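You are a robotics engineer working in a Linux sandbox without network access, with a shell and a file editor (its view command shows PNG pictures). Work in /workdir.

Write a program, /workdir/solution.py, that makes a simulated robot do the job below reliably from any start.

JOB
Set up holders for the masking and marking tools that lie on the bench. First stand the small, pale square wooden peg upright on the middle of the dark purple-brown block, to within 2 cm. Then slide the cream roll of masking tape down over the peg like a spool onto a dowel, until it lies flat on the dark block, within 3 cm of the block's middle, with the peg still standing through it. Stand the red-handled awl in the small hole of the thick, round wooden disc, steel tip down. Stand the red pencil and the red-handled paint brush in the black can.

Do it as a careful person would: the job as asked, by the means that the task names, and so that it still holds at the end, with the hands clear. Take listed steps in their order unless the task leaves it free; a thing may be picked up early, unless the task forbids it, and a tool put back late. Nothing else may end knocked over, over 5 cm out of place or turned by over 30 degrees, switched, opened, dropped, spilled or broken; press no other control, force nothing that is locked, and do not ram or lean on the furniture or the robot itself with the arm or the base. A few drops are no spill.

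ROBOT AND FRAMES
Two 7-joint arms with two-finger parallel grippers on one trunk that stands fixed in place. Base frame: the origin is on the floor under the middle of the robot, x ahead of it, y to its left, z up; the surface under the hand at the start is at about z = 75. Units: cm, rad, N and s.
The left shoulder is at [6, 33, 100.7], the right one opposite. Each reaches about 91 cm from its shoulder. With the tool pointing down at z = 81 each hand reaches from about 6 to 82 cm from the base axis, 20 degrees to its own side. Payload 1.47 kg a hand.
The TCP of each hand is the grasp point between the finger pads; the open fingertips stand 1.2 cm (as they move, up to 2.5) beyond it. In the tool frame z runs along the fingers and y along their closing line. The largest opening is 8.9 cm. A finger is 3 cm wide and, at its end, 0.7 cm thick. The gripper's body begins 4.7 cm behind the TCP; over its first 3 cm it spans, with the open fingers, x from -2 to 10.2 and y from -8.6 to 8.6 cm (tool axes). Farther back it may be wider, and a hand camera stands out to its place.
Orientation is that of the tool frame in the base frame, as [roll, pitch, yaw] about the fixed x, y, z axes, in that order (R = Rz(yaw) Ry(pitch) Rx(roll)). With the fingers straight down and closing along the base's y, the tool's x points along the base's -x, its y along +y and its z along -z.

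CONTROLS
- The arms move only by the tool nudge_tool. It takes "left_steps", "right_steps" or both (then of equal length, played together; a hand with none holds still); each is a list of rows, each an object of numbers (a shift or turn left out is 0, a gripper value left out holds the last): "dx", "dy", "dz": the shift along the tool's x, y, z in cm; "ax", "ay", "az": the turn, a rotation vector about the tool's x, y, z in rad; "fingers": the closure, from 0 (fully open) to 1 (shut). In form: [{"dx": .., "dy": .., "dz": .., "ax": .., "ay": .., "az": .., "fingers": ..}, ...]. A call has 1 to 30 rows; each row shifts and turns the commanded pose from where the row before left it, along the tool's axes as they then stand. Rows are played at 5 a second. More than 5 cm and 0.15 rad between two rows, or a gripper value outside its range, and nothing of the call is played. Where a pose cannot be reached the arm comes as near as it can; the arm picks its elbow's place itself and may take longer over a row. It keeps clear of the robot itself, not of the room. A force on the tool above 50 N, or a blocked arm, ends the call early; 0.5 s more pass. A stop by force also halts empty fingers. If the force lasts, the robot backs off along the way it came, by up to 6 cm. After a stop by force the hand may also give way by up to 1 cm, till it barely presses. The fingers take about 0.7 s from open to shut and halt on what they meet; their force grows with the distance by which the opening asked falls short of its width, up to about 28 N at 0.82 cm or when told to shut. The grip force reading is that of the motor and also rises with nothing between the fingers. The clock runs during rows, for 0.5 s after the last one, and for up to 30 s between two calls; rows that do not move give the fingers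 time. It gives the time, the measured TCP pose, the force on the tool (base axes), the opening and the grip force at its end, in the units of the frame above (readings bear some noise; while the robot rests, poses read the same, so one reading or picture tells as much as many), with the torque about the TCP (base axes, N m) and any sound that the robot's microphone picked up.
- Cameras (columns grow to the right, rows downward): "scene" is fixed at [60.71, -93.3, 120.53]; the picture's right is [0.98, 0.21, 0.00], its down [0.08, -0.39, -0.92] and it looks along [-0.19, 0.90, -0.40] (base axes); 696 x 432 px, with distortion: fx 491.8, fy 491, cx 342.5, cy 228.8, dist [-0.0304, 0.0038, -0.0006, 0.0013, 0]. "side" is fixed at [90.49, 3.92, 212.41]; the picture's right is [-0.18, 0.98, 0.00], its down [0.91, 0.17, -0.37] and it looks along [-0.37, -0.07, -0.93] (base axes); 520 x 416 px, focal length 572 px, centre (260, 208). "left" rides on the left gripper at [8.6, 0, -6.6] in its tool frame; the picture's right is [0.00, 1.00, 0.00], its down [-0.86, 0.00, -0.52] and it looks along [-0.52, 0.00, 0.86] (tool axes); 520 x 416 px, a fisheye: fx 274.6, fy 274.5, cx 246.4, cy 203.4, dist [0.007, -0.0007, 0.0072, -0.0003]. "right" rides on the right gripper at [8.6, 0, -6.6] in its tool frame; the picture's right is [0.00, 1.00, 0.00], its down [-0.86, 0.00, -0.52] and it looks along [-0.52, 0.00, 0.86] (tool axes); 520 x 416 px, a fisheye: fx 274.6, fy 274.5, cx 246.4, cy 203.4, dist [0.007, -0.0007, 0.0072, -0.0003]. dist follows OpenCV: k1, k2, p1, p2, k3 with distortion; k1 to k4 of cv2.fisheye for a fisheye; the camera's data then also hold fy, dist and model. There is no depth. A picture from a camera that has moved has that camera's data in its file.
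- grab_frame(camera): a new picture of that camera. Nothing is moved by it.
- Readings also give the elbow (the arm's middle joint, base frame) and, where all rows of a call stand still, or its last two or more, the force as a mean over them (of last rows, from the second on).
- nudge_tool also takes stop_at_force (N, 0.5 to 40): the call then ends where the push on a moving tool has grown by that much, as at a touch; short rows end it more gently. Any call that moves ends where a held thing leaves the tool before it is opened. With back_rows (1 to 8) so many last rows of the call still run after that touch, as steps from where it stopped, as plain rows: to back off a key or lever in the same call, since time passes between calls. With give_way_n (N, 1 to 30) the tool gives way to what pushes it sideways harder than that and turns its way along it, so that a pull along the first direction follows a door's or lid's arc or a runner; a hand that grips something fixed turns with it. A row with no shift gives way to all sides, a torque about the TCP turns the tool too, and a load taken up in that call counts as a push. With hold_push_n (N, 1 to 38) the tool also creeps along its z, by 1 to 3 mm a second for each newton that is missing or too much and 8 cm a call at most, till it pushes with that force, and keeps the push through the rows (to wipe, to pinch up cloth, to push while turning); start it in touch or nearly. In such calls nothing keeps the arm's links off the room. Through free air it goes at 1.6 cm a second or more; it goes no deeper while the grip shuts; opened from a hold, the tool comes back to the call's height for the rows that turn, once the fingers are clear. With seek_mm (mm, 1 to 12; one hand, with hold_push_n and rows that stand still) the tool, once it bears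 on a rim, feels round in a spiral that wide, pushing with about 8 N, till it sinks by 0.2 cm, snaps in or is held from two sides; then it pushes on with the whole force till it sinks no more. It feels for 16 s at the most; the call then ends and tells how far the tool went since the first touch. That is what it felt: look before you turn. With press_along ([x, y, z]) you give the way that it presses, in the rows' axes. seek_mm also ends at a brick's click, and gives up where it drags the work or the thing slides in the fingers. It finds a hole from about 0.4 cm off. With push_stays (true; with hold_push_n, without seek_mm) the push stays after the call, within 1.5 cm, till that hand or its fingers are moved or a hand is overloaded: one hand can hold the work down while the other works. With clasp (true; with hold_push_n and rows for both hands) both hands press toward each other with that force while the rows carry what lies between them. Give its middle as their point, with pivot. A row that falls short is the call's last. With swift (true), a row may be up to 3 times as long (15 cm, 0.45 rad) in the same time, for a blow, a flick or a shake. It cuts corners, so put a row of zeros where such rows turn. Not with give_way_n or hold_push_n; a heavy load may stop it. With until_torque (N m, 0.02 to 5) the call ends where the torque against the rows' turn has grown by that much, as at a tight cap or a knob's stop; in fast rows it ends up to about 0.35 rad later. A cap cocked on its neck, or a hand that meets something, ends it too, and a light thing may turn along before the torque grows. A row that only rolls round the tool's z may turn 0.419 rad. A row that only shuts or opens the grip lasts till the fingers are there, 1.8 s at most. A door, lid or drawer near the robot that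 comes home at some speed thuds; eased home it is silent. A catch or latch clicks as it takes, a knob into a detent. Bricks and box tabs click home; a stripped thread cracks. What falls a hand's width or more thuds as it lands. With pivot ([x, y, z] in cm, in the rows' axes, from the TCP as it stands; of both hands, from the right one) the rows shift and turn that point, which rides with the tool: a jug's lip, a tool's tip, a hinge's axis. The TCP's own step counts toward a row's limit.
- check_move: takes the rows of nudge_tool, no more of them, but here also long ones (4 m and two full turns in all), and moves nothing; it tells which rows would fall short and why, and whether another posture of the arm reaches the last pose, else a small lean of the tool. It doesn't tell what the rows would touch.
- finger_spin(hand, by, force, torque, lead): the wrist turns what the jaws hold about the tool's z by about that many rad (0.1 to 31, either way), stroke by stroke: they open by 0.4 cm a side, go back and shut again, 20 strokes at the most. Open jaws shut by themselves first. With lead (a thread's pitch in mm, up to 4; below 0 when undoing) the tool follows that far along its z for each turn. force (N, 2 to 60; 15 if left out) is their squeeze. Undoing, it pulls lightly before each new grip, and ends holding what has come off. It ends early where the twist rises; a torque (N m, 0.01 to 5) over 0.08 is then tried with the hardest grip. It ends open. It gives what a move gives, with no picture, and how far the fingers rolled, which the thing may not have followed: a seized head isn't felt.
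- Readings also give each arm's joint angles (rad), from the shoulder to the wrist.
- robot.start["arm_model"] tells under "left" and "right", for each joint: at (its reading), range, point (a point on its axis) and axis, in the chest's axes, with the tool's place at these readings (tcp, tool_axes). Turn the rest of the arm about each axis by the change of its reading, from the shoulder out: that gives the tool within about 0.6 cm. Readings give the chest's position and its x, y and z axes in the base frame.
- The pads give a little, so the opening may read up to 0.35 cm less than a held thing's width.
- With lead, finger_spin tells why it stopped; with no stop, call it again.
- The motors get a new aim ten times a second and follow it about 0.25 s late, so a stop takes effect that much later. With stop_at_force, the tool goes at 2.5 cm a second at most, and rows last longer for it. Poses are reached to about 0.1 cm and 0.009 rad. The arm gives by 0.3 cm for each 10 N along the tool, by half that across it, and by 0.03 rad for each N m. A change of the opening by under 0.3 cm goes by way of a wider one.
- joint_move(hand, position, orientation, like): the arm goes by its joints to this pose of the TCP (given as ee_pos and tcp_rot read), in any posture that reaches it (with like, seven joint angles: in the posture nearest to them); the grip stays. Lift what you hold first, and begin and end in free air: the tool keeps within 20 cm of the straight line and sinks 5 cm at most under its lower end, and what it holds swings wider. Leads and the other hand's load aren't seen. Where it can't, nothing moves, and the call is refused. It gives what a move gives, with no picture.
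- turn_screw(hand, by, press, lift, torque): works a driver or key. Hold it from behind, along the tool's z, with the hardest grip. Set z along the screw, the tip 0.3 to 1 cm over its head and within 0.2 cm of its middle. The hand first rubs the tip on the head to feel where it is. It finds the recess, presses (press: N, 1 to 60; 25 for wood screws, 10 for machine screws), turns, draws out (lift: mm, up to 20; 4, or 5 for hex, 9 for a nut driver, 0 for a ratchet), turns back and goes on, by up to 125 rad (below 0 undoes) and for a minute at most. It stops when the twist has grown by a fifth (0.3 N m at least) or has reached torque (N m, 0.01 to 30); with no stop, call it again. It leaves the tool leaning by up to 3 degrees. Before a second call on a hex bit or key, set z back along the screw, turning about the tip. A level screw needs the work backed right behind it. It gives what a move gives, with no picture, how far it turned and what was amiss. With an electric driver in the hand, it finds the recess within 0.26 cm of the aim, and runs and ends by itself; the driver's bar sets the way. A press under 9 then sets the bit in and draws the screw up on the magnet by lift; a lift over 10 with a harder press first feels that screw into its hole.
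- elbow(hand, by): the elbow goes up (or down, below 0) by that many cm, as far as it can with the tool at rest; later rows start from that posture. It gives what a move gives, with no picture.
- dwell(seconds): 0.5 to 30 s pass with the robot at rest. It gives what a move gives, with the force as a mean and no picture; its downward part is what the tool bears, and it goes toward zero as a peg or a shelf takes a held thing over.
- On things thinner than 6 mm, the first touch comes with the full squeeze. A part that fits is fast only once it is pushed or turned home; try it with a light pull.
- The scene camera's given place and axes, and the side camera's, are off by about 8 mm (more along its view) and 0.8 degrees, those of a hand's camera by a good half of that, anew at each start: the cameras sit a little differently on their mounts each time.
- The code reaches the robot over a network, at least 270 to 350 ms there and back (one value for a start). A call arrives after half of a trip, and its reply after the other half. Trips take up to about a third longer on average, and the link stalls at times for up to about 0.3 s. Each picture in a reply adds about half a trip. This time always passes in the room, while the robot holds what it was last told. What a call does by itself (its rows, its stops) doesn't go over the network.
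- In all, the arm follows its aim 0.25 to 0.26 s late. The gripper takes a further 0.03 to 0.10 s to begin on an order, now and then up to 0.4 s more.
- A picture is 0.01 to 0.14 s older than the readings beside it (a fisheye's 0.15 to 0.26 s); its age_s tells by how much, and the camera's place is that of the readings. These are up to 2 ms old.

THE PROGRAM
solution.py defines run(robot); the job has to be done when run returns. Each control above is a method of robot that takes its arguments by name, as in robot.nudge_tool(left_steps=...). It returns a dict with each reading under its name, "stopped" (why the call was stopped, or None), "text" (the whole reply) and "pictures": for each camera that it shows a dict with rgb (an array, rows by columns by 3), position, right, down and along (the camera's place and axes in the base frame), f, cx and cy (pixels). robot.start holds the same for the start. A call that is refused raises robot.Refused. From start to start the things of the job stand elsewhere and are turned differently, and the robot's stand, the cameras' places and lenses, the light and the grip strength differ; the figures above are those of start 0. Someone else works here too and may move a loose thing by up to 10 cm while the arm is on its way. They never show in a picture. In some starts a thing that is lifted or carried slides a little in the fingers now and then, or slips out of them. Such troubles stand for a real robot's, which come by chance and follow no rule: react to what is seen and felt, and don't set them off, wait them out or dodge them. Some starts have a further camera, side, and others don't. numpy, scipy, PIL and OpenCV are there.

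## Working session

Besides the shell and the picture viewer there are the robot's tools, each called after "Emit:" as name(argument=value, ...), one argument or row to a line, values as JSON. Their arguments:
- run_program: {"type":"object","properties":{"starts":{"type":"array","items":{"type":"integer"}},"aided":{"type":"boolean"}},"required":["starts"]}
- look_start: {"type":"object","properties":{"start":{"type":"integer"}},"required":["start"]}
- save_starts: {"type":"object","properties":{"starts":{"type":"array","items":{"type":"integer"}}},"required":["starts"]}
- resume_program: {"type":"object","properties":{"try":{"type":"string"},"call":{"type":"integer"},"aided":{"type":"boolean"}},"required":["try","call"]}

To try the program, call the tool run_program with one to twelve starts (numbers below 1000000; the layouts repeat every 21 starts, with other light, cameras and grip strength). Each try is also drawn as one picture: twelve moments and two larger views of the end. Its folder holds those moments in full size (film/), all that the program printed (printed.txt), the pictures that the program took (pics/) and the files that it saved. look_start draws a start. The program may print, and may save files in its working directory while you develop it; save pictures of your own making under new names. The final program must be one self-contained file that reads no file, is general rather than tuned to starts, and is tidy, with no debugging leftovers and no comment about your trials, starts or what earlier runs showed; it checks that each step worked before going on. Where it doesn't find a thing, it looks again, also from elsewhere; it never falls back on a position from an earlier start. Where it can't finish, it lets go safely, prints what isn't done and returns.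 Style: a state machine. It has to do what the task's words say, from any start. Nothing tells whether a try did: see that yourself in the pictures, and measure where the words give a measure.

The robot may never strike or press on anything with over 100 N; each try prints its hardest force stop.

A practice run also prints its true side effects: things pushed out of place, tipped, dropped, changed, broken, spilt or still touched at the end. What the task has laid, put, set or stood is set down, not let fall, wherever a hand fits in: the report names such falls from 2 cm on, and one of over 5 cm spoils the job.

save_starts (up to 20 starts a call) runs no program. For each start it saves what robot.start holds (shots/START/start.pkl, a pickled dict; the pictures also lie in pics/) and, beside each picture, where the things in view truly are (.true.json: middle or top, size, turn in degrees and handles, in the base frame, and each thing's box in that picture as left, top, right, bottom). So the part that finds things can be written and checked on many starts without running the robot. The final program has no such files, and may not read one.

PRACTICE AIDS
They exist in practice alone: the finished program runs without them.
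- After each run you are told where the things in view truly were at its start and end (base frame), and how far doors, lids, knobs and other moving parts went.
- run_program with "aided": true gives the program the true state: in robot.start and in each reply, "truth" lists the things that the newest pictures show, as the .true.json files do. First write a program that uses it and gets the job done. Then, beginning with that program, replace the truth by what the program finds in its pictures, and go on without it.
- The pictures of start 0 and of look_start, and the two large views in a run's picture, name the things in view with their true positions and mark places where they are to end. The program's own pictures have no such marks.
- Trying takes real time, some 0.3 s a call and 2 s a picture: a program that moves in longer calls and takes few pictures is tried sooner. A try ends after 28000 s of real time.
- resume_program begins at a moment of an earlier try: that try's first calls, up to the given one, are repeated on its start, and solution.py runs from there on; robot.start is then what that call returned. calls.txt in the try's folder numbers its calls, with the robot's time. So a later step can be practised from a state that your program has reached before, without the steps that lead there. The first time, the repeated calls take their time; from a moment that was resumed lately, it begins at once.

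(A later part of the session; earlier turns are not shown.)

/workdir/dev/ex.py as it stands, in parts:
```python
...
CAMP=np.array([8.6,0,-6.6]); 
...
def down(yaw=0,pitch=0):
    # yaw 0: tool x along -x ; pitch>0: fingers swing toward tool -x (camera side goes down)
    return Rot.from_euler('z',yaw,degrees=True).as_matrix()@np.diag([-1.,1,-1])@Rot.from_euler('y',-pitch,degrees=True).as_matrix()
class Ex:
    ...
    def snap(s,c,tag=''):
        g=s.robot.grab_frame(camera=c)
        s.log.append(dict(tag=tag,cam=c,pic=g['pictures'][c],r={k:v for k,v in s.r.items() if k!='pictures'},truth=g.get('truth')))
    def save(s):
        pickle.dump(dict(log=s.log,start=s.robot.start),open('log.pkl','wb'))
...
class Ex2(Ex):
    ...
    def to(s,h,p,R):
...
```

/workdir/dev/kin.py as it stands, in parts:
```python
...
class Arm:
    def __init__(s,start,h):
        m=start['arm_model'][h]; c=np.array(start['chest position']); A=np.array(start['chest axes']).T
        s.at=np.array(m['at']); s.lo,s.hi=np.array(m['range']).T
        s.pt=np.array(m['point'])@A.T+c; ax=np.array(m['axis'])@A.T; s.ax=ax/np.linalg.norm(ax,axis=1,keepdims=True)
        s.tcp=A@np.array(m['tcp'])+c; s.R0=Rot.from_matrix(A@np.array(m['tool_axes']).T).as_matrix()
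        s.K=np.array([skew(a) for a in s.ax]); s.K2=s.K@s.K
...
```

```bash
cd /workdir
mkdir -p dev/parts; cat > dev/build.sh <<'E'
#!/bin/bash
cd /workdir/dev; python3 - <<'P'
import glob
open('sol.py','w').write('\n\n\n'.join(open(f).read().strip('\n') for f in sorted(glob.glob('parts/*.py')))+'\n')
P
E
chmod +x dev/build.sh
cat > dev/parts/10_head.py <<'E'
"""Set up holders for the masking and marking tools on the bench.

The hand cameras survey the bench, calibrate themselves on its grain and map the clutter. Each
thing is then tracked by fitting a model of its outline and colours to the pictures. A state
machine (class Job) takes the steps in turn: plan, approach, grasp, carry, align, lower, release
and check, with states to find a thing again and to give up safely.

Units are cm, N and s; angles are in rad unless they are called degrees. Poses are 4 x 4 matrices.
"""

from dataclasses import dataclass
from enum import Enum, auto
from functools import lru_cache
from itertools import combinations, product

import cv2
import numpy as np
from numpy.linalg import inv, norm
from scipy import ndimage
from scipy.sparse.csgraph import dijkstra
from scipy.spatial.distance import cdist
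from scipy.spatial.transform import Rotation

BENCH = 75.0
AREA = ((16.0, 96.0), (-76.0, 68.0))
FULL_OPENING = 8.88
X, Y, Z = np.eye(3)


class Setback(Exception):
    """A move or a measurement did not go as planned."""


# ------------------------------------------------------------------------------------ geometry

def frame(position=(0, 0, 0), rotation=np.eye(3)):
    pose = np.eye(4)
    pose[:3, :3], pose[:3, 3] = rotation, position
    return pose


def shift(x=0.0, y=0.0, z=0.0):
    return frame((x, y, z))


def turn(axis, degrees):
    return frame(rotation=Rotation.from_rotvec(axis * np.radians(degrees)).as_matrix())


def raised(pose, height):
    return shift(z=height) @ pose


def nudged(pose, change, basis):
    """The pose shifted and turned by six numbers (or rows of six) given in the frame basis."""
    step = np.tile(np.eye(4), change.shape[:-1] + (1, 1))
    step[..., :3, :3] = Rotation.from_rotvec(change[..., 3:]).as_matrix()
    step[..., :3, 3] = change[..., :3]
    return basis @ step @ inv(basis) @ pose


def placed(pose, points):
    return points @ np.swapaxes(pose[..., :3, :3], -1, -2) + pose[..., None, :3, 3]


def local(pose, points):
    return (points - pose[:3, 3]) @ pose[:3, :3]


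def unit(vectors):
    return vectors / (norm(vectors, axis=-1, keepdims=True) + 1e-9)


def angle_between(a, b):
    return Rotation.from_matrix(a[:3, :3].T @ b[:3, :3]).magnitude()


def distance_between(a, b):
    return norm(a[:3, 3] - b[:3, 3])


def line_of_poses(a, b, stride, swing=0.12):
    """Poses along the straight way from a to b, without a."""
    twist = Rotation.from_matrix(a[:3, :3].T @ b[:3, :3]).as_rotvec()
    count = int(max(distance_between(a, b) / stride, norm(twist) / swing)) + 1
    return [frame(a[:3, 3] + (b[:3, 3] - a[:3, 3]) * t,
                  a[:3, :3] @ Rotation.from_rotvec(twist * t).as_matrix())
            for t in np.arange(1, count + 1) / count]


def spaced(low, high, step):
    return np.linspace(low, high, int(np.ceil(abs(high - low) / step)) + 1)


def plane_grid(z, step, area=AREA):
    x, y = np.meshgrid(np.arange(*area[0], step), np.arange(*area[1], step), indexing="ij")
    return np.stack([x, y, np.full_like(x, z)], -1)


def ring(radius, z, count):
    angle = np.arange(count) * 2 * np.pi / count
    return np.stack([radius * np.cos(angle), radius * np.sin(angle), np.full(count, z)], -1)


def slab_distance(excess):
    """Signed distance to an intersection of slabs, from how far each one is exceeded."""
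    return norm(np.maximum(excess, 0), axis=-1) + np.minimum(excess.max(-1), 0)
E
cat > dev/parts/20_shapes.py <<'E'
# -------------------------------------------------------------------------------------- shapes
#
# Every shape has, in its own frame:
#   cloud            points on its surface
#   distance(p)      signed distance of points to it
#   outline(eye)     points and tangents of its edges, and which of them the eye sees
#   spots, colours   points on it and the names of the colours expected there

class Box:
    def __init__(self, size, colour):
        self.half = np.array(size) / 2
        points, tangents, faces = [], [], []
        for axis, a, b in product(range(3), (-1, 1), (-1, 1)):
            along, first, second = np.roll(np.eye(3), -axis, 0) * [[1], [a], [b]]
            for t in np.linspace(-0.85, 0.85, 9):
                points.append((first + second + t * along) * self.half)
                tangents.append(along)
                faces.append((first, second))
        self.points, self.tangents, self.faces = map(np.array, (points, tangents, faces))
        lattice = np.array(list(product(*(spaced(-1, 1, 0.9 / h) for h in self.half))))
        self.cloud = lattice[np.abs(lattice).max(1) == 1] * self.half
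        lattice = np.array(list(product((-1, -0.6, 0, 0.6, 1), repeat=3)))
        lattice = lattice[(np.abs(lattice) == 1).sum(1) == 1]
        self.spots, self.normals = lattice * self.half, np.trunc(lattice)
        self.colours = np.full(len(self.spots), colour)

    def distance(self, points):
        return slab_distance(np.abs(points) - self.half)

    def outline(self, eye):
        sight = unit(eye[..., None, :] - self.points)
        seen = ((sight[..., None, :] * self.faces).sum(-1) > 0.08).any(-1)
        return self.points + 0 * sight, self.tangents + 0 * sight, seen


class Tube:
    """An upright cylinder with a bore, which a floor may close."""

    def __init__(self, radius, bore, height, floor, colour, spot_radii):
        self.radius, self.bore, self.top, self.floor = radius, bore, height / 2, floor
        self.cloud = np.vstack([ring(r, z, 32) for r in (radius, bore)
                                for z in spaced(-self.top, self.top, 1.3)])
        self.spots = np.vstack([ring(r, self.top, 12) for r in spot_radii])
        self.normals = np.tile(Z, (len(self.spots), 1))
        self.colours = np.full(len(self.spots), colour)
        rims = [ring(radius, self.top, 48), ring(radius, -self.top, 24)]
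        if not floor:
            rims.append(ring(bore, self.top, 32))
        self.points = np.vstack(rims)

    def distance(self, points):
        r, z = np.hypot(points[..., 0], points[..., 1]), points[..., 2]
        solid = slab_distance(np.stack([r - self.radius, np.abs(z) - self.top], -1))
        bottom = self.floor - self.top if self.floor else -np.inf
        return np.maximum(solid, -slab_distance(np.stack([r - self.bore, bottom - z], -1)))

    def outline(self, eye):
        sight = unit(eye[..., None, :] - self.points)
        outward = unit(self.points * (1, 1, 0))
        seen = (self.points[:, 2] * sight[..., 2] > 0) | ((sight * outward).sum(-1) > 0.1)
        return self.points + 0 * sight, np.cross(Z, outward) + 0 * sight, seen


class Rod:
    """A slim thing along x. Its profile has rows of (place from the head, half width, half
    thickness); its bands have rows of (from, to, colour); marks are lines across it."""

    def __init__(self, profile, bands, marks):
        self.profile = np.array(profile, float)
        self.length = self.profile[-1, 0]
        self.profile[:, 0] -= self.length / 2
        self.x = spaced(0.4 - self.length / 2, self.length / 2 - 0.4, 0.45)
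        self.marks = np.array(marks) - self.length / 2
        self.cloud = np.vstack([ring(1, 0, 6)[:, [2, 0, 1]] * self.section(x) + x * X
                                for x in spaced(-self.length / 2, self.length / 2, 0.8)])
        spots = [(x - self.length / 2, colour) for start, end, colour in bands
                 for x in spaced(start, end, 0.5)]
        self.spots = np.array([x * X for x, _ in spots])
        self.normals = None
        self.colours = np.array([colour for _, colour in spots])

    def section(self, x):
        """Half sizes across the rod at x, as a vector (0, y, z)."""
        return np.stack([0 * x] + [np.interp(x, *self.profile[:, [0, i]].T) for i in (1, 2)], -1)

    def distance(self, points):
        half = self.section(points[..., 0])[..., 1:]
        round_off = half.min(-1, keepdims=True)
        across = slab_distance(np.abs(points[..., 1:]) - half + round_off) - round_off[..., 0]
        return slab_distance(np.stack([np.abs(points[..., 0]) - self.length / 2, across], -1))

    def outline(self, eye):
        side = unit(np.cross(X, eye))[..., None, :]
        front = unit(eye * (0, 1, 1))[..., None, :]

        def surface(x, towards):
            return x[:, None] * X + unit(towards * self.section(x)) * self.section(x)

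        points = [surface(self.x, side), surface(self.x, -side)]
        tangents = [unit(surface(self.x + 0.2, s) - surface(self.x - 0.2, s))
                    for s in (side, -side)]
        for offset in (-0.4, 0, 0.4):
            middle = self.marks[:, None] * X
            points.append(middle + offset * (surface(self.marks, side) - middle)
                          + 0.5 * (surface(self.marks, front) - middle))
            tangents.append(side + 0 * middle)
        points, tangents = np.concatenate(points, -2), np.concatenate(tangents, -2)
        return points, tangents, np.ones(points.shape[:-1], bool)


@dataclass(eq=False)
class Thing:
    name: str
    shape: object
    pose: np.ndarray = None
    seen_from: float = np.inf

    @property
    def position(self):
        return self.pose[:3, 3]

    @property
    def cloud(self):
        return placed(self.pose, self.shape.cloud)

    def distance(self, points):
        return self.shape.distance(local(self.pose, points))


def things_of_the_job():
    return [
        Thing("can", Tube(4.8, 4.4, 12.0, 0.4, "black", (1.5, 3.5))),
        Thing("block", Box((11.0, 8.5, 4.5), "purple")),
        Thing("disc", Tube(5.05, 0.28, 4.6, 1.0, "cream", (1.5, 3.0, 4.3))),
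        Thing("tape", Tube(5.52, 3.78, 2.5, 0.0, "cream", (4.5, 5.0))),
        Thing("peg", Box((3.8, 4.1, 7.8), "pine")),
        Thing("brush", Rod([(0, 0.3, 0.2), (0.5, 0.8, 0.4), (1.5, 1.08, 0.5), (2.8, 1.15, 0.55),
                            (4.5, 0.95, 0.5), (6.0, 0.75, 0.5), (7.0, 0.9, 0.5), (8.5, 1.5, 0.55),
                            (10.0, 1.8, 0.6), (12.8, 1.85, 0.6), (13.0, 2.0, 0.6),
                            (17.6, 2.05, 0.55)],
                           [(1.2, 9.3, "red"), (10.6, 12.4, "plain"), (13.5, 17.0, "grey")],
                           (0.0, 10.0, 13.0, 17.6))),
        Thing("pencil", Rod([(0, 0.38, 0.38), (15.8, 0.38, 0.38), (17.2, 0.05, 0.05)],
                            [(1.3, 1.9, "plain"), (2.8, 15.3, "red"), (16.3, 16.8, "plain")],
                            (0.0, 2.3, 15.8))),
        Thing("awl", Rod([(0, 0.5, 0.5), (6.6, 0.5, 0.5), (6.8, 0.17, 0.17), (13.0, 0.15, 0.15),
                          (15.0, 0.03, 0.03)],
                         [(0.4, 6.2, "red"), (7.5, 12.5, "plain")], (0.0, 6.7))),
    ]
E
cat > dev/parts/30_body.py <<'E'
# ---------------------------------------------------------------------------- the robot's body

CAMERA = frame((8.6, 0, -6.6), np.array([[0, 1, 0], [-0.855, 0, -0.519], [-0.519, 0, 0.855]]).T)
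POINTING_DOWN = turn(Y, 180)


def knuckle_angle(opening):
    return np.arcsin((opening / 2 - 0.9) / 5.5)


def fingertip(opening):
    """How far the fingertips stand beyond the TCP."""
    return 5.5 * np.cos(knuckle_angle(opening)) - 3.0


def hand_parts(opening):
    """The hand as prisms: (x range, polygon in y and z, room to spare for it), in tool axes."""
    pad, tip, a = opening / 2, fingertip(opening), knuckle_angle(opening)
    elbow = (3.5 + 2.7 * np.cos(a) + 4.85 * np.sin(a), -9.1 - 2.7 * np.sin(a) + 4.85 * np.cos(a))
    finger = [
        ((-1.5, 1.5), [(pad, tip), (pad + 0.7, tip), (pad + 0.7, tip - 1.1), (pad, tip - 1.1)], 0),
        ((-1.5, 1.5), [(pad, tip - 1.1), (pad + 1.3, tip - 1.1), (pad + 1.3, tip - 3.8),
                       (pad, tip - 3.8)], 0),
        ((-1.5, 1.5), [(pad + 1.3, tip - 3.8), (pad + 1.8, tip - 4.6), (2.7, -7.6), (1.3, -7.6),
                       (pad, tip - 3.8)], 0),
        ((-0.75, 0.75), [(pad + 1.4, tip - 4.0), elbow, (3.5, -9.1)], 0.1)]
    blocks = [((-2.2, 3.1), 5.2, -4.7, -7.0, 0.3), ((-2.7, 3.4), 5.2, -7.0, -10.0, 0.4),
              ((-3.7, 3.7), 5.0, -10.0, -14.0, 0.6), ((-3.9, 3.9), 5.4, -14.0, -18.0, 0.8),
              ((-5.5, -2.0), 1.9, -8.4, -12.6, 0.6), ((3.0, 8.0), 0.6, -9.0, -13.0, 0.6),
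              ((7.2, 11.2), 1.5, -6.6, -10.2, 0.8)]
    return ([(span, np.array(polygon) * (side, 1), spare)
             for span, polygon, spare in finger for side in (1, -1)]
            + [(span, np.array([(-y, front), (y, front), (y, back), (-y, back)]), spare)
               for span, y, front, back, spare in blocks])


def prism_points(span, polygon, step):
    corners = zip(polygon, np.roll(polygon, 1, 0))
    edge = np.vstack([a + (b - a) * spaced(0, 1, step / norm(b - a))[:-1, None] for a, b in corners])
    return np.array([(x, *point) for x in spaced(*span, step) for point in edge])


@lru_cache(maxsize=None)
def hand_cloud(opening, step):
    """Points on the hand, and the room that each is to keep."""
    parts = [(prism_points(span, polygon, step * (2 if spare > 0.2 else 1)), spare)
             for span, polygon, spare in hand_parts(opening)]
    return (np.vstack([points for points, _ in parts]),
            np.concatenate([np.full(len(points), spare) for points, spare in parts]))


class Arm:
    """Kinematics of one arm; its methods work on many postures at once."""

    RADII = np.array([7, 7, 7.5, 7, 7, 8, 6, 5.5, 5.5, 5.5, 5.2, 5.2, 4.6, 4.6])
    UPPER, LOWER, WRIST = slice(0, 5), slice(5, None), slice(9, None)

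    def __init__(self, side, start):
        model = start["arm_model"][side]
        chest = frame(start["chest position"], np.array(start["chest axes"]).T)
        self.side, self.sign = side, 1 if side == "left" else -1
        self.zero = np.array(model["at"])
        self.low, self.high = np.array(model["range"]).T
        self.pivots = placed(chest, np.array(model["point"]))
        self.axes = unit(np.array(model["axis"]) @ chest[:3, :3].T)
        self.tool = chest @ frame(model["tcp"], Rotation.from_matrix(
            np.array(model["tool_axes"]).T).as_matrix())
        self.skews = np.array([np.cross(np.eye(3), axis) for axis in self.axes])

    def forward(self, joints):
        """Tool poses, and a point on and the direction of each joint's axis."""
        change = (joints - self.zero)[..., None, None]
        turns = (np.eye(3) + np.sin(change) * self.skews
                 + (1 - np.cos(change)) * (self.skews @ self.skews))
        pose = np.tile(np.eye(4), (len(joints), 1, 1))
        pivots, axes = np.empty((2, len(joints), 7, 3))
        for i in range(7):
            rotation = pose[:, :3, :3]
            pivots[:, i] = rotation @ self.pivots[i] + pose[:, :3, 3]
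            axes[:, i] = rotation @ self.axes[i]
            rotation = rotation @ turns[:, i]
            pose[:, :3, :3], pose[:, :3, 3] = rotation, pivots[:, i] - rotation @ self.pivots[i]
        return pose @ self.tool, pivots, axes

    def spheres(self, joints):
        """Tool poses, and the middles of spheres (of RADII) that cover the links."""
        tool, pivots, axes = self.forward(joints)
        shoulder, elbow, wrist = pivots[:, 1], pivots[:, 3], pivots[:, 5]
        forearm = axes[:, 4] * ((elbow - wrist) * axes[:, 4]).sum(1, keepdims=True)
        return tool, np.stack(
            [shoulder - 20 * Z, shoulder - 10 * Z]
            + [shoulder + (elbow - shoulder) * t for t in (0, 0.33, 0.67, 1)]
            + [wrist + forearm * t for t in (1, 0.75, 0.5, 0.25)]
            + [wrist + axes[:, 5] * t for t in (-4, 4)]
            + [tool[:, :3, 3] - tool[:, :3, 2] * t for t in (20, 25)], 1)

    def strain(self, joints):
        """A cost for awkward postures: joints near their ends and a swung-out elbow."""
        room = np.minimum(joints - self.low, self.high - joints)
        return (8 * (np.maximum(0.6 - room, 0) ** 2).sum(-1)
                + 0.5 * joints[..., 2] ** 2 + 0.08 * joints[..., 4] ** 2)

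    def solve(self, goals, joints, rounds, relax=0):
        """Postures that reach the goals, starting from the given ones, and whether they do.
        In the first `relax` rounds the elbow also drifts towards less strain."""
        for done in range(rounds):
            tool, pivots, axes = self.forward(joints)
            twist = goals[:, :3, :3] @ np.swapaxes(tool[:, :3, :3], 1, 2)
            error = np.hstack([(goals - tool)[:, :3, 3] / 30,
                               Rotation.from_matrix(twist).as_rotvec()])[..., None]
            columns = np.concatenate([np.cross(axes, tool[:, None, :3, 3] - pivots) / 30, axes], 2)
            jacobian = np.swapaxes(columns, 1, 2)
            drift = np.zeros(joints.shape + (1,))
            if done < relax:
                probes = joints[:, None] + 0.01 * np.eye(7)
                drift = 25 * (self.strain(joints)[:, None] - self.strain(probes))[..., None]
                drift = np.clip(drift, -0.3, 0.3)
            step = (drift + columns @ np.linalg.solve(jacobian @ columns + 1e-3 * np.eye(6),
                                                      error - jacobian @ drift))[..., 0]
            step /= np.maximum(1, np.abs(step).max(1, keepdims=True) / 0.5)
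            joints = np.clip(joints + step, self.low + 0.15, self.high - 0.15)
        return joints, norm(error[..., 0], axis=1) < 4e-3

    def seeds(self, goals, joints):
        """For each goal, postures to start solving from: the present one and some plain ones."""
        wrist = goals[:, :3, 3] - 24.7 * goals[:, :3, 2] - self.pivots[0]
        plain = np.array([(0, 0, 0, 2.0, roll, bend, spin) for spin in (-2, 0, 2)
                          for roll, bend in ((0, 0.8), (1.4, 1.5), (-1.4, 1.5))])
        seeds = np.tile(np.vstack([joints, plain]), (len(goals), 1, 1))
        seeds[:, 1:, 0] = np.arctan2(wrist[:, 1], wrist[:, 0])[:, None] * self.axes[0, 2]
        return seeds
E
cat > solution.py <<'E'
import sys; sys.path.insert(0,'/workdir/dev')
from ex import *
import io,contextlib
def run(robot):
    e=Ex2(robot)
    e.r=robot.nudge_tool(left_steps=[dict(fingers=1.0)],right_steps=[dict(fingers=1.0)])
    with open('out.txt','w') as f, contextlib.redirect_stdout(f):
      for h,s,off in (('left',1,0),('right',-1,6)):
        for x,y,yaw in [(37,7,0),(35,22,40),(39,37,80),(53,41,125),(66,34,160),(66,18,160),(52,14,120),(50,27,100)]:
            R=down(s*yaw,-23); p=np.array([x,s*(y+off),114])-R@CAMP
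            e.to(h,p,R); e.snap(h,'survey')
    e.save()
E
```

```text
(no output)
```

Emit:
run_program(
  starts=[100,101,103,104,105,107,109,110,114,119,120,121],
  aided=true,
)

```text
start 100: the program ran to its end; ended at 42 s after 33 calls; force stops 0; side effects: none; picture: runs/009_start100/film.png
truly, at the start (base frame, cm): upright wood block middle [60.5, 29.6, 78.9], turned -14.0 degrees; dark wood block middle [36.7, 7.7, 77.2], turned -119.0 degrees; masking tape middle [46.0, 26.1, 76.2], turned -164.0 degrees; red-handled awl middle [52.5, -2.0, 75.4], turned -90.0 degrees; bored round plinth middle [41.1, -31.3, 77.3], turned -29.0 degrees; pencil middle [69.1, -26.0, 75.4], turned 94.0 degrees; black can middle [58.3, -18.4, 81.0], turned 2.0 degrees; paint brush middle [56.9, -35.3, 75.7], turned 46.0 degrees
truly, at the end (base frame, cm): upright wood block middle [60.5, 29.6, 78.9], turned -14.0 degrees; dark wood block middle [36.7, 7.7, 77.2], turned -119.0 degrees; masking tape middle [46.0, 26.1, 76.2], turned -164.0 degrees; red-handled awl middle [52.5, -2.0, 75.4], turned -90.0 degrees; bored round plinth middle [41.1, -31.3, 77.3], turned -29.0 degrees; pencil middle [69.1, -26.0, 75.4], turned 94.0 degrees; black can middle [58.3, -18.4, 81.0], turned 2.0 degrees; paint brush middle [56.9, -35.3, 75.7], turned 46.0 degrees; wax tin lid middle [65.0, 38.0, 78.8], turned -90.0 degrees; wax tin middle [65.0, 38.0, 77.0], turned -90.0 degrees; wax cake middle [64.0, 51.0, 75.9], turned -90.0 degrees; steel parts dish middle [79.0, -38.0, 77.1], turned -90.0 degrees; oil dish middle [79.0, 42.0, 77.1], turned -90.0 degrees; kitchen scale tare button middle [67.4, -66.5, 76.9], slid to -0.0 (shut 0.0, open 0.2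)
truly, parts that move: kitchen scale tare button slides from 0 (shut) to 2 (open) mm: -0 at the start, -0 to -0 on the way, -0 at the end

start 101: the program ran to its end; ended at 48 s after 33 calls; force stops 0; side effects: none; picture: runs/009_start101/film.png
truly, at the start (base frame, cm): upright wood block middle [70.1, 12.5, 78.9], turned 98.0 degrees; dark wood block middle [44.6, 5.8, 77.2], turned -177.0 degrees; masking tape middle [48.6, 30.2, 76.2], turned 43.0 degrees; red-handled awl middle [52.5, -7.0, 75.4], turned -90.0 degrees; bored round plinth middle [36.5, -24.5, 77.3], turned -159.0 degrees; pencil middle [52.4, -45.4, 75.4], turned 161.0 degrees; black can middle [56.0, -27.1, 81.0], turned 168.0 degrees; paint brush middle [46.8, -55.5, 75.7], turned -19.0 degrees
truly, at the end (base frame, cm): upright wood block middle [70.1, 12.5, 78.9], turned 98.0 degrees; dark wood block middle [44.6, 5.8, 77.2], turned -177.0 degrees; masking tape middle [48.6, 30.2, 76.2], turned 43.0 degrees; red-handled awl middle [52.5, -7.0, 75.4], turned -90.0 degrees; bored round plinth middle [36.5, -24.5, 77.3], turned -159.0 degrees; pencil middle [52.4, -45.4, 75.4], turned 161.0 degrees; black can middle [56.0, -27.1, 81.0], turned 168.0 degrees; paint brush middle [46.8, -55.5, 75.7], turned -19.0 degrees; wax tin lid middle [65.0, 33.0, 78.8], turned -90.0 degrees; wax tin middle [65.0, 33.0, 77.0], turned -90.0 degrees; wax cake middle [64.0, 46.0, 75.9], turned -90.0 degrees; oil dish middle [79.0, 37.0, 77.1], turned -90.0 degrees; steel parts dish middle [79.0, -43.0, 77.1], turned -90.0 degrees
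truly, parts that move: kitchen scale tare button slides from 0 (shut) to 2 (open) mm: -0 at the start, -0 to -0 on the way, -0 at the end

start 103: the program ran to its end; ended at 43 s after 33 calls; force stops 0; side effects: none; picture: runs/009_start103/film.png
truly, at the start (base frame, cm): upright wood block middle [36.8, 1.3, 78.9], turned 36.0 degrees; dark wood block middle [29.7, 16.1, 77.2], turned -104.0 degrees; masking tape middle [40.0, 39.5, 76.2], turned -106.0 degrees; red-handled awl middle [42.5, -7.0, 75.4], turned -90.0 degrees; bored round plinth middle [30.2, -30.3, 77.3], turned 166.0 degrees; pencil middle [53.3, -27.8, 75.4], turned -138.0 degrees; black can middle [56.2, -13.3, 81.0], turned -89.0 degrees; paint brush middle [32.5, -51.5, 75.7], turned 175.0 degrees
truly, at the end (base frame, cm): upright wood block middle [36.8, 1.3, 78.9], turned 36.0 degrees; dark wood block middle [29.7, 16.1, 77.2], turned -104.0 degrees; masking tape middle [40.0, 39.5, 76.2], turned -106.0 degrees; red-handled awl middle [42.5, -7.0, 75.4], turned -90.0 degrees; bored round plinth middle [30.2, -30.3, 77.3], turned 166.0 degrees; pencil middle [53.3, -27.8, 75.4], turned -138.0 degrees; black can middle [56.2, -13.3, 81.0], turned -89.0 degrees; paint brush middle [32.5, -51.5, 75.7], turned 175.0 degrees; wax tin lid middle [55.0, 33.0, 78.8], turned -90.0 degrees; wax tin middle [55.0, 33.0, 77.0], turned -90.0 degrees; wax cake middle [54.0, 46.0, 75.9], turned -90.0 degrees; oil dish middle [69.0, 37.0, 77.1], turned -90.0 degrees; steel parts dish middle [69.0, -43.0, 77.1], turned -90.0 degrees; curled puppet head middle [83.1, -40.0, 84.6], turned 10.0 degrees; oil bottle cap middle [81.0, 50.0, 90.3], turned -90.0 degrees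; spired puppet head middle [82.6, -27.5, 85.2], turned -10.0 degrees
truly, parts that move: kitchen scale tare button slides from 0 (shut) to 2 (open) mm: -0 at the start, -0 to -0 on the way, -0 at the end

start 104: the program ran to its end; ended at 43 s after 33 calls; force stops 0; side effects: none; picture: runs/009_start104/film.png
truly, at the start (base frame, cm): upright wood block middle [44.9, 23.6, 78.9], turned -121.0 degrees; dark wood block middle [25.3, 18.1, 77.2], turned -70.0 degrees; masking tape middle [27.8, 49.2, 76.2], turned -141.0 degrees; red-handled awl middle [42.5, 3.0, 75.4], turned -90.0 degrees; bored round plinth middle [25.8, -9.5, 77.3], turned 101.0 degrees; pencil middle [59.5, -30.2, 75.4], turned -89.0 degrees; black can middle [51.9, -5.8, 81.0], turned -111.0 degrees; paint brush middle [44.9, -44.1, 75.7], turned 90.0 degrees
truly, at the end (base frame, cm): upright wood block middle [44.9, 23.6, 78.9], turned -121.0 degrees; dark wood block middle [25.3, 18.1, 77.2], turned -70.0 degrees; masking tape middle [27.8, 49.2, 76.2], turned -141.0 degrees; red-handled awl middle [42.5, 3.0, 75.4], turned -90.0 degrees; bored round plinth middle [25.8, -9.5, 77.3], turned 101.0 degrees; pencil middle [59.5, -30.2, 75.4], turned -89.0 degrees; black can middle [51.9, -5.8, 81.0], turned -111.0 degrees; paint brush middle [44.9, -44.1, 75.7], turned 90.0 degrees; wax tin lid middle [55.0, 43.0, 78.8], turned -90.0 degrees; wax tin middle [55.0, 43.0, 77.0], turned -90.0 degrees; steel parts dish middle [69.0, -33.0, 77.1], turned -90.0 degrees; oil dish middle [69.0, 47.0, 77.1], turned -90.0 degrees; kitchen scale tare button middle [57.4, -61.5, 76.9], slid to -0.0 (shut 0.0, open 0.2); small torso blank middle [76.1,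 26.1, 77.8], turned 74.0 degrees; wax cake middle [54.0, 56.0, 75.9], turned -90.0 degrees; kitchen scale middle [66.0, -56.0, 75.9], turned -90.0 degrees
truly, parts that move: kitchen scale tare button slides from 0 (shut) to 2 (open) mm: -0 at the start, -0 to -0 on the way, -0 at the end

start 105: the program ran to its end; ended at 44 s after 33 calls; force stops 0; side effects: none; picture: runs/009_start105/film.png
truly, at the start (base frame, cm): upright wood block middle [59.3, 13.4, 78.9], turned -116.0 degrees; dark wood block middle [47.6, 1.3, 77.2], turned 97.0 degrees; masking tape middle [40.6, 25.9, 76.2], turned 87.0 degrees; red-handled awl middle [52.5, -7.0, 75.4], turned -90.0 degrees; bored round plinth middle [36.3, -20.7, 77.3], turned 36.0 degrees; pencil middle [64.9, -34.9, 75.4], turned 87.0 degrees; black can middle [59.0, -16.3, 81.0], turned 25.0 degrees; paint brush middle [52.9, -37.1, 75.7], turned -139.0 degrees
truly, at the end (base frame, cm): upright wood block middle [59.3, 13.4, 78.9], turned -116.0 degrees; dark wood block middle [47.6, 1.3, 77.2], turned 97.0 degrees; masking tape middle [40.6, 25.9, 76.2], turned 87.0 degrees; red-handled awl middle [52.5, -7.0, 75.4], turned -90.0 degrees; bored round plinth middle [36.3, -20.7, 77.3], turned 36.0 degrees; pencil middle [64.9, -34.9, 75.4], turned 87.0 degrees; black can middle [59.0, -16.3, 81.0], turned 25.0 degrees; paint brush middle [52.9, -37.1, 75.7], turned -139.0 degrees; wax tin lid middle [65.0, 33.0, 78.8], turned -90.0 degrees; wax tin middle [65.0, 33.0, 77.0], turned -90.0 degrees; wax cake middle [64.0, 46.0, 75.9], turned -90.0 degrees; oil dish middle [79.0, 37.0, 77.1], turned -90.0 degrees; steel parts dish middle [79.0, -43.0, 77.1], turned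 -90.0 degrees
truly, parts that move: kitchen scale tare button slides from 0 (shut) to 2 (open) mm: -0 at the start, -0 to -0 on the way, -0 at the end

start 107: the program ran to its end; ended at 44 s after 33 calls; force stops 0; side effects: none; picture: runs/009_start107/film.png
truly, at the start (base frame, cm): upright wood block middle [56.6, 34.6, 78.9], turned 118.0 degrees; dark wood block middle [38.5, 7.0, 77.2], turned -160.0 degrees; masking tape middle [63.0, 15.0, 76.2], turned -132.0 degrees; red-handled awl middle [52.5, -2.0, 75.4], turned -90.0 degrees; bored round plinth middle [44.4, -19.0, 77.3], turned -58.0 degrees; pencil middle [61.1, -34.5, 75.4], turned 153.0 degrees; black can middle [59.6, -10.9, 81.0], turned -10.0 degrees; paint brush middle [37.7, -46.3, 75.7], turned 35.0 degrees
truly, at the end (base frame, cm): upright wood block middle [56.6, 34.6, 78.9], turned 118.0 degrees; dark wood block middle [38.5, 7.0, 77.2], turned -160.0 degrees; masking tape middle [63.0, 15.0, 76.2], turned -132.0 degrees; red-handled awl middle [52.5, -2.0, 75.4], turned -90.0 degrees; bored round plinth middle [44.4, -19.0, 77.3], turned -58.0 degrees; pencil middle [61.1, -34.5, 75.4], turned 153.0 degrees; black can middle [59.6, -10.9, 81.0], turned -10.0 degrees; paint brush middle [37.7, -46.3, 75.7], turned 35.0 degrees; wax tin lid middle [65.0, 38.0, 78.8], turned -90.0 degrees; wax tin middle [65.0, 38.0, 77.0], turned -90.0 degrees; wax cake middle [64.0, 51.0, 75.9], turned -90.0 degrees; steel parts dish middle [79.0, -38.0, 77.1], turned -90.0 degrees; oil dish middle [79.0, 42.0, 77.1], turned -90.0 degrees; kitchen scale tare button middle [67.4, -66.5, 76.9], slid to -0.0 (shut 0.0, open 0.2)
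truly, parts that move: kitchen scale tare button slides from 0 (shut) to 2 (open) mm: -0 at the start, -0 to -0 on the way, -0 at the end

start 109: the program ran to its end; ended at 43 s after 33 calls; force stops 0; side effects: none; picture: runs/009_start109/film.png
truly, at the start (base frame, cm): upright wood block middle [45.1, -6.5, 78.9], turned -66.0 degrees; dark wood block middle [26.5, 5.8, 77.2], turned 150.0 degrees; masking tape middle [29.1, 22.3, 76.2], turned -158.0 degrees; red-handled awl middle [42.5, -2.0, 75.4], turned -90.0 degrees; bored round plinth middle [32.0, -10.9, 77.3], turned -77.0 degrees; pencil middle [61.9, -14.1, 75.4], turned 87.0 degrees; black can middle [46.4, -18.8, 81.0], turned -126.0 degrees; paint brush middle [43.6, -39.8, 75.7], turned 146.0 degrees
truly, at the end (base frame, cm): upright wood block middle [45.1, -6.5, 78.9], turned -66.0 degrees; dark wood block middle [26.5, 5.8, 77.2], turned 150.0 degrees; masking tape middle [29.1, 22.3, 76.2], turned -158.0 degrees; red-handled awl middle [42.5, -2.0, 75.4], turned -90.0 degrees; bored round plinth middle [32.0, -10.9, 77.3], turned -77.0 degrees; pencil middle [61.9, -14.1, 75.4], turned 87.0 degrees; black can middle [46.4, -18.8, 81.0], turned -126.0 degrees; paint brush middle [43.6, -39.8, 75.7], turned 146.0 degrees; wax tin lid middle [55.0, 38.0, 78.8], turned -90.0 degrees; wax tin middle [55.0, 38.0, 77.0], turned -90.0 degrees; steel parts dish middle [69.0, -38.0, 77.1], turned -90.0 degrees; wax cake middle [54.0, 51.0, 75.9], turned -90.0 degrees; oil dish middle [69.0, 42.0, 77.1], turned -90.0 degrees; small torso blank middle [76.1, 21.2, 77.8], turned 74.0 degrees; curled puppet head middle [83.1, -34.9, 84.6], turned 10.0 degrees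; kitchen scale middle [66.0, -61.0, 75.9], turned -90.0 degrees
truly, parts that move: kitchen scale tare button slides from 0 (shut) to 2 (open) mm: -0 at the start, -0 to -0 on the way, -0 at the end

start 110: the program ran to its end; ended at 42 s after 33 calls; force stops 0; side effects: none; picture: runs/009_start110/film.png
truly, at the start (base frame, cm): upright wood block middle [57.2, 29.8, 78.9], turned -133.0 degrees; dark wood block middle [38.0, -14.5, 77.2], turned -91.0 degrees; masking tape middle [40.5, 21.1, 76.2], turned 171.0 degrees; red-handled awl middle [52.5, -2.0, 75.4], turned -90.0 degrees; bored round plinth middle [53.5, -16.8, 77.3], turned 50.0 degrees; pencil middle [58.8, -40.0, 75.4], turned -84.0 degrees; black can middle [57.9, 6.7, 81.0], turned 22.0 degrees; paint brush middle [44.5, -45.6, 75.7], turned -145.0 degrees
truly, at the end (base frame, cm): upright wood block middle [57.2, 29.8, 78.9], turned -133.0 degrees; dark wood block middle [38.0, -14.5, 77.2], turned -91.0 degrees; masking tape middle [40.5, 21.1, 76.2], turned 171.0 degrees; red-handled awl middle [52.5, -2.0, 75.4], turned -90.0 degrees; bored round plinth middle [53.5, -16.8, 77.3], turned 50.0 degrees; pencil middle [58.8, -40.0, 75.4], turned -84.0 degrees; black can middle [57.9, 6.7, 81.0], turned 22.0 degrees; paint brush middle [44.5, -45.6, 75.7], turned -145.0 degrees; wax tin lid middle [65.0, 38.0, 78.8], turned -90.0 degrees; wax tin middle [65.0, 38.0, 77.0], turned -90.0 degrees; wax cake middle [64.0, 51.0, 75.9], turned -90.0 degrees; steel parts dish middle [79.0, -38.0, 77.1], turned -90.0 degrees; oil dish middle [79.0, 42.0, 77.1], turned -90.0 degrees; kitchen scale tare button middle [67.4, -66.5, 76.9], slid to -0.0 (shut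 0.0, open 0.2)
truly, parts that move: kitchen scale tare button slides from 0 (shut) to 2 (open) mm: -0 at the start, -0 to -0 on the way, -0 at the end

start 114: the program ran to its end; ended at 42 s after 33 calls; force stops 0; side effects: none; picture: runs/009_start114/film.png
truly, at the start (base frame, cm): upright wood block middle [50.3, 24.2, 78.9], turned -120.0 degrees; dark wood block middle [53.0, 11.5, 77.2], turned 176.0 degrees; masking tape middle [31.5, 26.6, 76.2], turned -30.0 degrees; red-handled awl middle [47.5, -7.0, 75.4], turned -90.0 degrees; bored round plinth middle [34.2, -38.4, 77.3], turned -26.0 degrees; pencil middle [59.0, -39.9, 75.4], turned 69.0 degrees; black can middle [61.8, -17.7, 81.0], turned -180.0 degrees; paint brush middle [51.3, -36.0, 75.7], turned -83.0 degrees
truly, at the end (base frame, cm): upright wood block middle [50.3, 24.2, 78.9], turned -120.0 degrees; dark wood block middle [53.0, 11.5, 77.2], turned 176.0 degrees; masking tape middle [31.5, 26.6, 76.2], turned -30.0 degrees; red-handled awl middle [47.5, -7.0, 75.4], turned -90.0 degrees; bored round plinth middle [34.2, -38.4, 77.3], turned -26.0 degrees; pencil middle [59.0, -39.9, 75.4], turned 69.0 degrees; black can middle [61.8, -17.7, 81.0], turned -180.0 degrees; paint brush middle [51.3, -36.0, 75.7], turned -83.0 degrees; wax tin lid middle [60.0, 33.0, 78.8], turned -90.0 degrees; wax tin middle [60.0, 33.0, 77.0], turned -90.0 degrees; wax cake middle [59.0, 46.0, 75.9], turned -90.0 degrees; oil dish middle [74.0, 37.0, 77.1], turned -90.0 degrees; steel parts dish middle [74.0, -43.0, 77.1], turned -90.0 degrees; oil bottle cap middle [86.0, 50.0, 90.3], turned -90.0 degrees; curled puppet head middle [88.1, -39.9, 84.6], turned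 10.0 degrees; small torso blank middle [81.1, 16.2, 77.8], turned 74.0 degrees
truly, parts that move: kitchen scale tare button slides from 0 (shut) to 2 (open) mm: -0 at the start, -0 to -0 on the way, -0 at the end

start 119: the program ran to its end; ended at 43 s after 33 calls; force stops 0; side effects: none; picture: runs/009_start119/film.png
truly, at the start (base frame, cm): upright wood block middle [71.5, 30.3, 78.9], turned -89.0 degrees; dark wood block middle [36.4, 5.3, 77.2], turned 40.0 degrees; masking tape middle [60.7, 13.6, 76.2], turned 69.0 degrees; red-handled awl middle [52.5, -2.0, 75.4], turned -90.0 degrees; bored round plinth middle [38.0, -19.9, 77.3], turned 4.0 degrees; pencil middle [63.5, -34.6, 75.4], turned 36.0 degrees; black can middle [60.9, -10.7, 81.0], turned 3.0 degrees; paint brush middle [53.1, -50.9, 75.7], turned 14.0 degrees
truly, at the end (base frame, cm): upright wood block middle [71.5, 30.3, 78.9], turned -89.0 degrees; dark wood block middle [36.4, 5.3, 77.2], turned 40.0 degrees; masking tape middle [60.7, 13.6, 76.2], turned 69.0 degrees; red-handled awl middle [52.5, -2.0, 75.4], turned -90.0 degrees; bored round plinth middle [38.0, -19.9, 77.3], turned 4.0 degrees; pencil middle [63.5, -34.6, 75.4], turned 36.0 degrees; black can middle [60.9, -10.7, 81.0], turned 3.0 degrees; paint brush middle [53.1, -50.9, 75.7], turned 14.0 degrees; wax tin lid middle [65.0, 38.0, 78.8], turned -90.0 degrees; wax tin middle [65.0, 38.0, 77.0], turned -90.0 degrees; wax cake middle [64.0, 51.0, 75.9], turned -90.0 degrees; steel parts dish middle [79.0, -38.0, 77.1], turned -90.0 degrees; oil dish middle [79.0, 42.0, 77.1], turned -90.0 degrees; kitchen scale tare button middle [67.4, -66.5, 76.9], slid to -0.0 (shut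 0.0, open 0.2)
truly, parts that move: kitchen scale tare button slides from 0 (shut) to 2 (open) mm: -0 at the start, -0 to -0 on the way, -0 at the end

start 120: the program ran to its end; ended at 42 s after 33 calls; force stops 0; side effects: none; picture: runs/009_start120/film.png
truly, at the start (base frame, cm): upright wood block middle [51.9, 32.8, 78.9], turned -171.0 degrees; dark wood block middle [31.9, 7.6, 77.2], turned 28.0 degrees; masking tape middle [35.9, 30.8, 76.2], turned 112.0 degrees; red-handled awl middle [47.5, 3.0, 75.4], turned -90.0 degrees; bored round plinth middle [32.1, -10.3, 77.3], turned -86.0 degrees; pencil middle [73.0, -20.1, 75.4], turned -23.0 degrees; black can middle [51.4, -5.5, 81.0], turned 102.0 degrees; paint brush middle [46.9, -24.3, 75.7], turned -36.0 degrees; wax tin lid middle [60.0, 43.0, 78.8], turned -90.0 degrees; wax tin middle [60.0, 43.0, 77.0], turned -90.0 degrees
truly, at the end (base frame, cm): upright wood block middle [51.9, 32.8, 78.9], turned -171.0 degrees; dark wood block middle [31.9, 7.6, 77.2], turned 28.0 degrees; masking tape middle [35.9, 30.8, 76.2], turned 112.0 degrees; red-handled awl middle [47.5, 3.0, 75.4], turned -90.0 degrees; bored round plinth middle [32.1, -10.3, 77.3], turned -86.0 degrees; pencil middle [73.0, -20.1, 75.4], turned -23.0 degrees; black can middle [51.4, -5.5, 81.0], turned 102.0 degrees; paint brush middle [46.9, -24.3, 75.7], turned -36.0 degrees; wax tin lid middle [60.0, 43.0, 78.8], turned -90.0 degrees; wax tin middle [60.0, 43.0, 77.0], turned -90.0 degrees; steel parts dish middle [74.0, -33.0, 77.1], turned -90.0 degrees; wax cake middle [59.0, 56.0, 75.9], turned -90.0 degrees; kitchen scale tare button middle [62.4, -61.5, 76.9], slid to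 -0.0 (shut 0.0, open 0.2); kitchen scale middle [71.0, -56.0, 75.9], turned -90.0 degrees; oil dish middle [74.0, 47.0, 77.1], turned -90.0 degrees; small torso blank middle [81.1, 26.2, 77.8], turned 74.0 degrees
truly, parts that move: kitchen scale tare button slides from 0 (shut) to 2 (open) mm: -0 at the start, -0 to -0 on the way, -0 at the end

start 121: the program ran to its end; ended at 39 s after 33 calls; force stops 0; side effects: none; picture: runs/009_start121/film.png
truly, at the start (base frame, cm): upright wood block middle [60.5, 29.6, 78.9], turned -14.0 degrees; dark wood block middle [36.7, 7.7, 77.2], turned -119.0 degrees; masking tape middle [46.0, 26.1, 76.2], turned -164.0 degrees; red-handled awl middle [52.5, -2.0, 75.4], turned -90.0 degrees; bored round plinth middle [41.1, -31.3, 77.3], turned -29.0 degrees; pencil middle [69.1, -26.0, 75.4], turned 94.0 degrees; black can middle [58.3, -18.4, 81.0], turned 2.0 degrees; paint brush middle [56.9, -35.3, 75.7], turned 46.0 degrees
truly, at the end (base frame, cm): upright wood block middle [60.5, 29.6, 78.9], turned -14.0 degrees; dark wood block middle [36.7, 7.7, 77.2], turned -119.0 degrees; masking tape middle [46.0, 26.1, 76.2], turned -164.0 degrees; red-handled awl middle [52.5, -2.0, 75.4], turned -90.0 degrees; bored round plinth middle [41.1, -31.3, 77.3], turned -29.0 degrees; pencil middle [69.1, -26.0, 75.4], turned 94.0 degrees; black can middle [58.3, -18.4, 81.0], turned 2.0 degrees; paint brush middle [56.9, -35.3, 75.7], turned 46.0 degrees; wax tin lid middle [65.0, 38.0, 78.8], turned -90.0 degrees; wax tin middle [65.0, 38.0, 77.0], turned -90.0 degrees; wax cake middle [64.0, 51.0, 75.9], turned -90.0 degrees; steel parts dish middle [79.0, -38.0, 77.1], turned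 -90.0 degrees; oil dish middle [79.0, 42.0, 77.1], turned -90.0 degrees; kitchen scale tare button middle [67.4, -66.5, 76.9], slid to -0.0 (shut 0.0, open 0.2)
truly, parts that move: kitchen scale tare button slides from 0 (shut) to 2 (open) mm: -0 at the start, -0 to -0 on the way, -0 at the end
```

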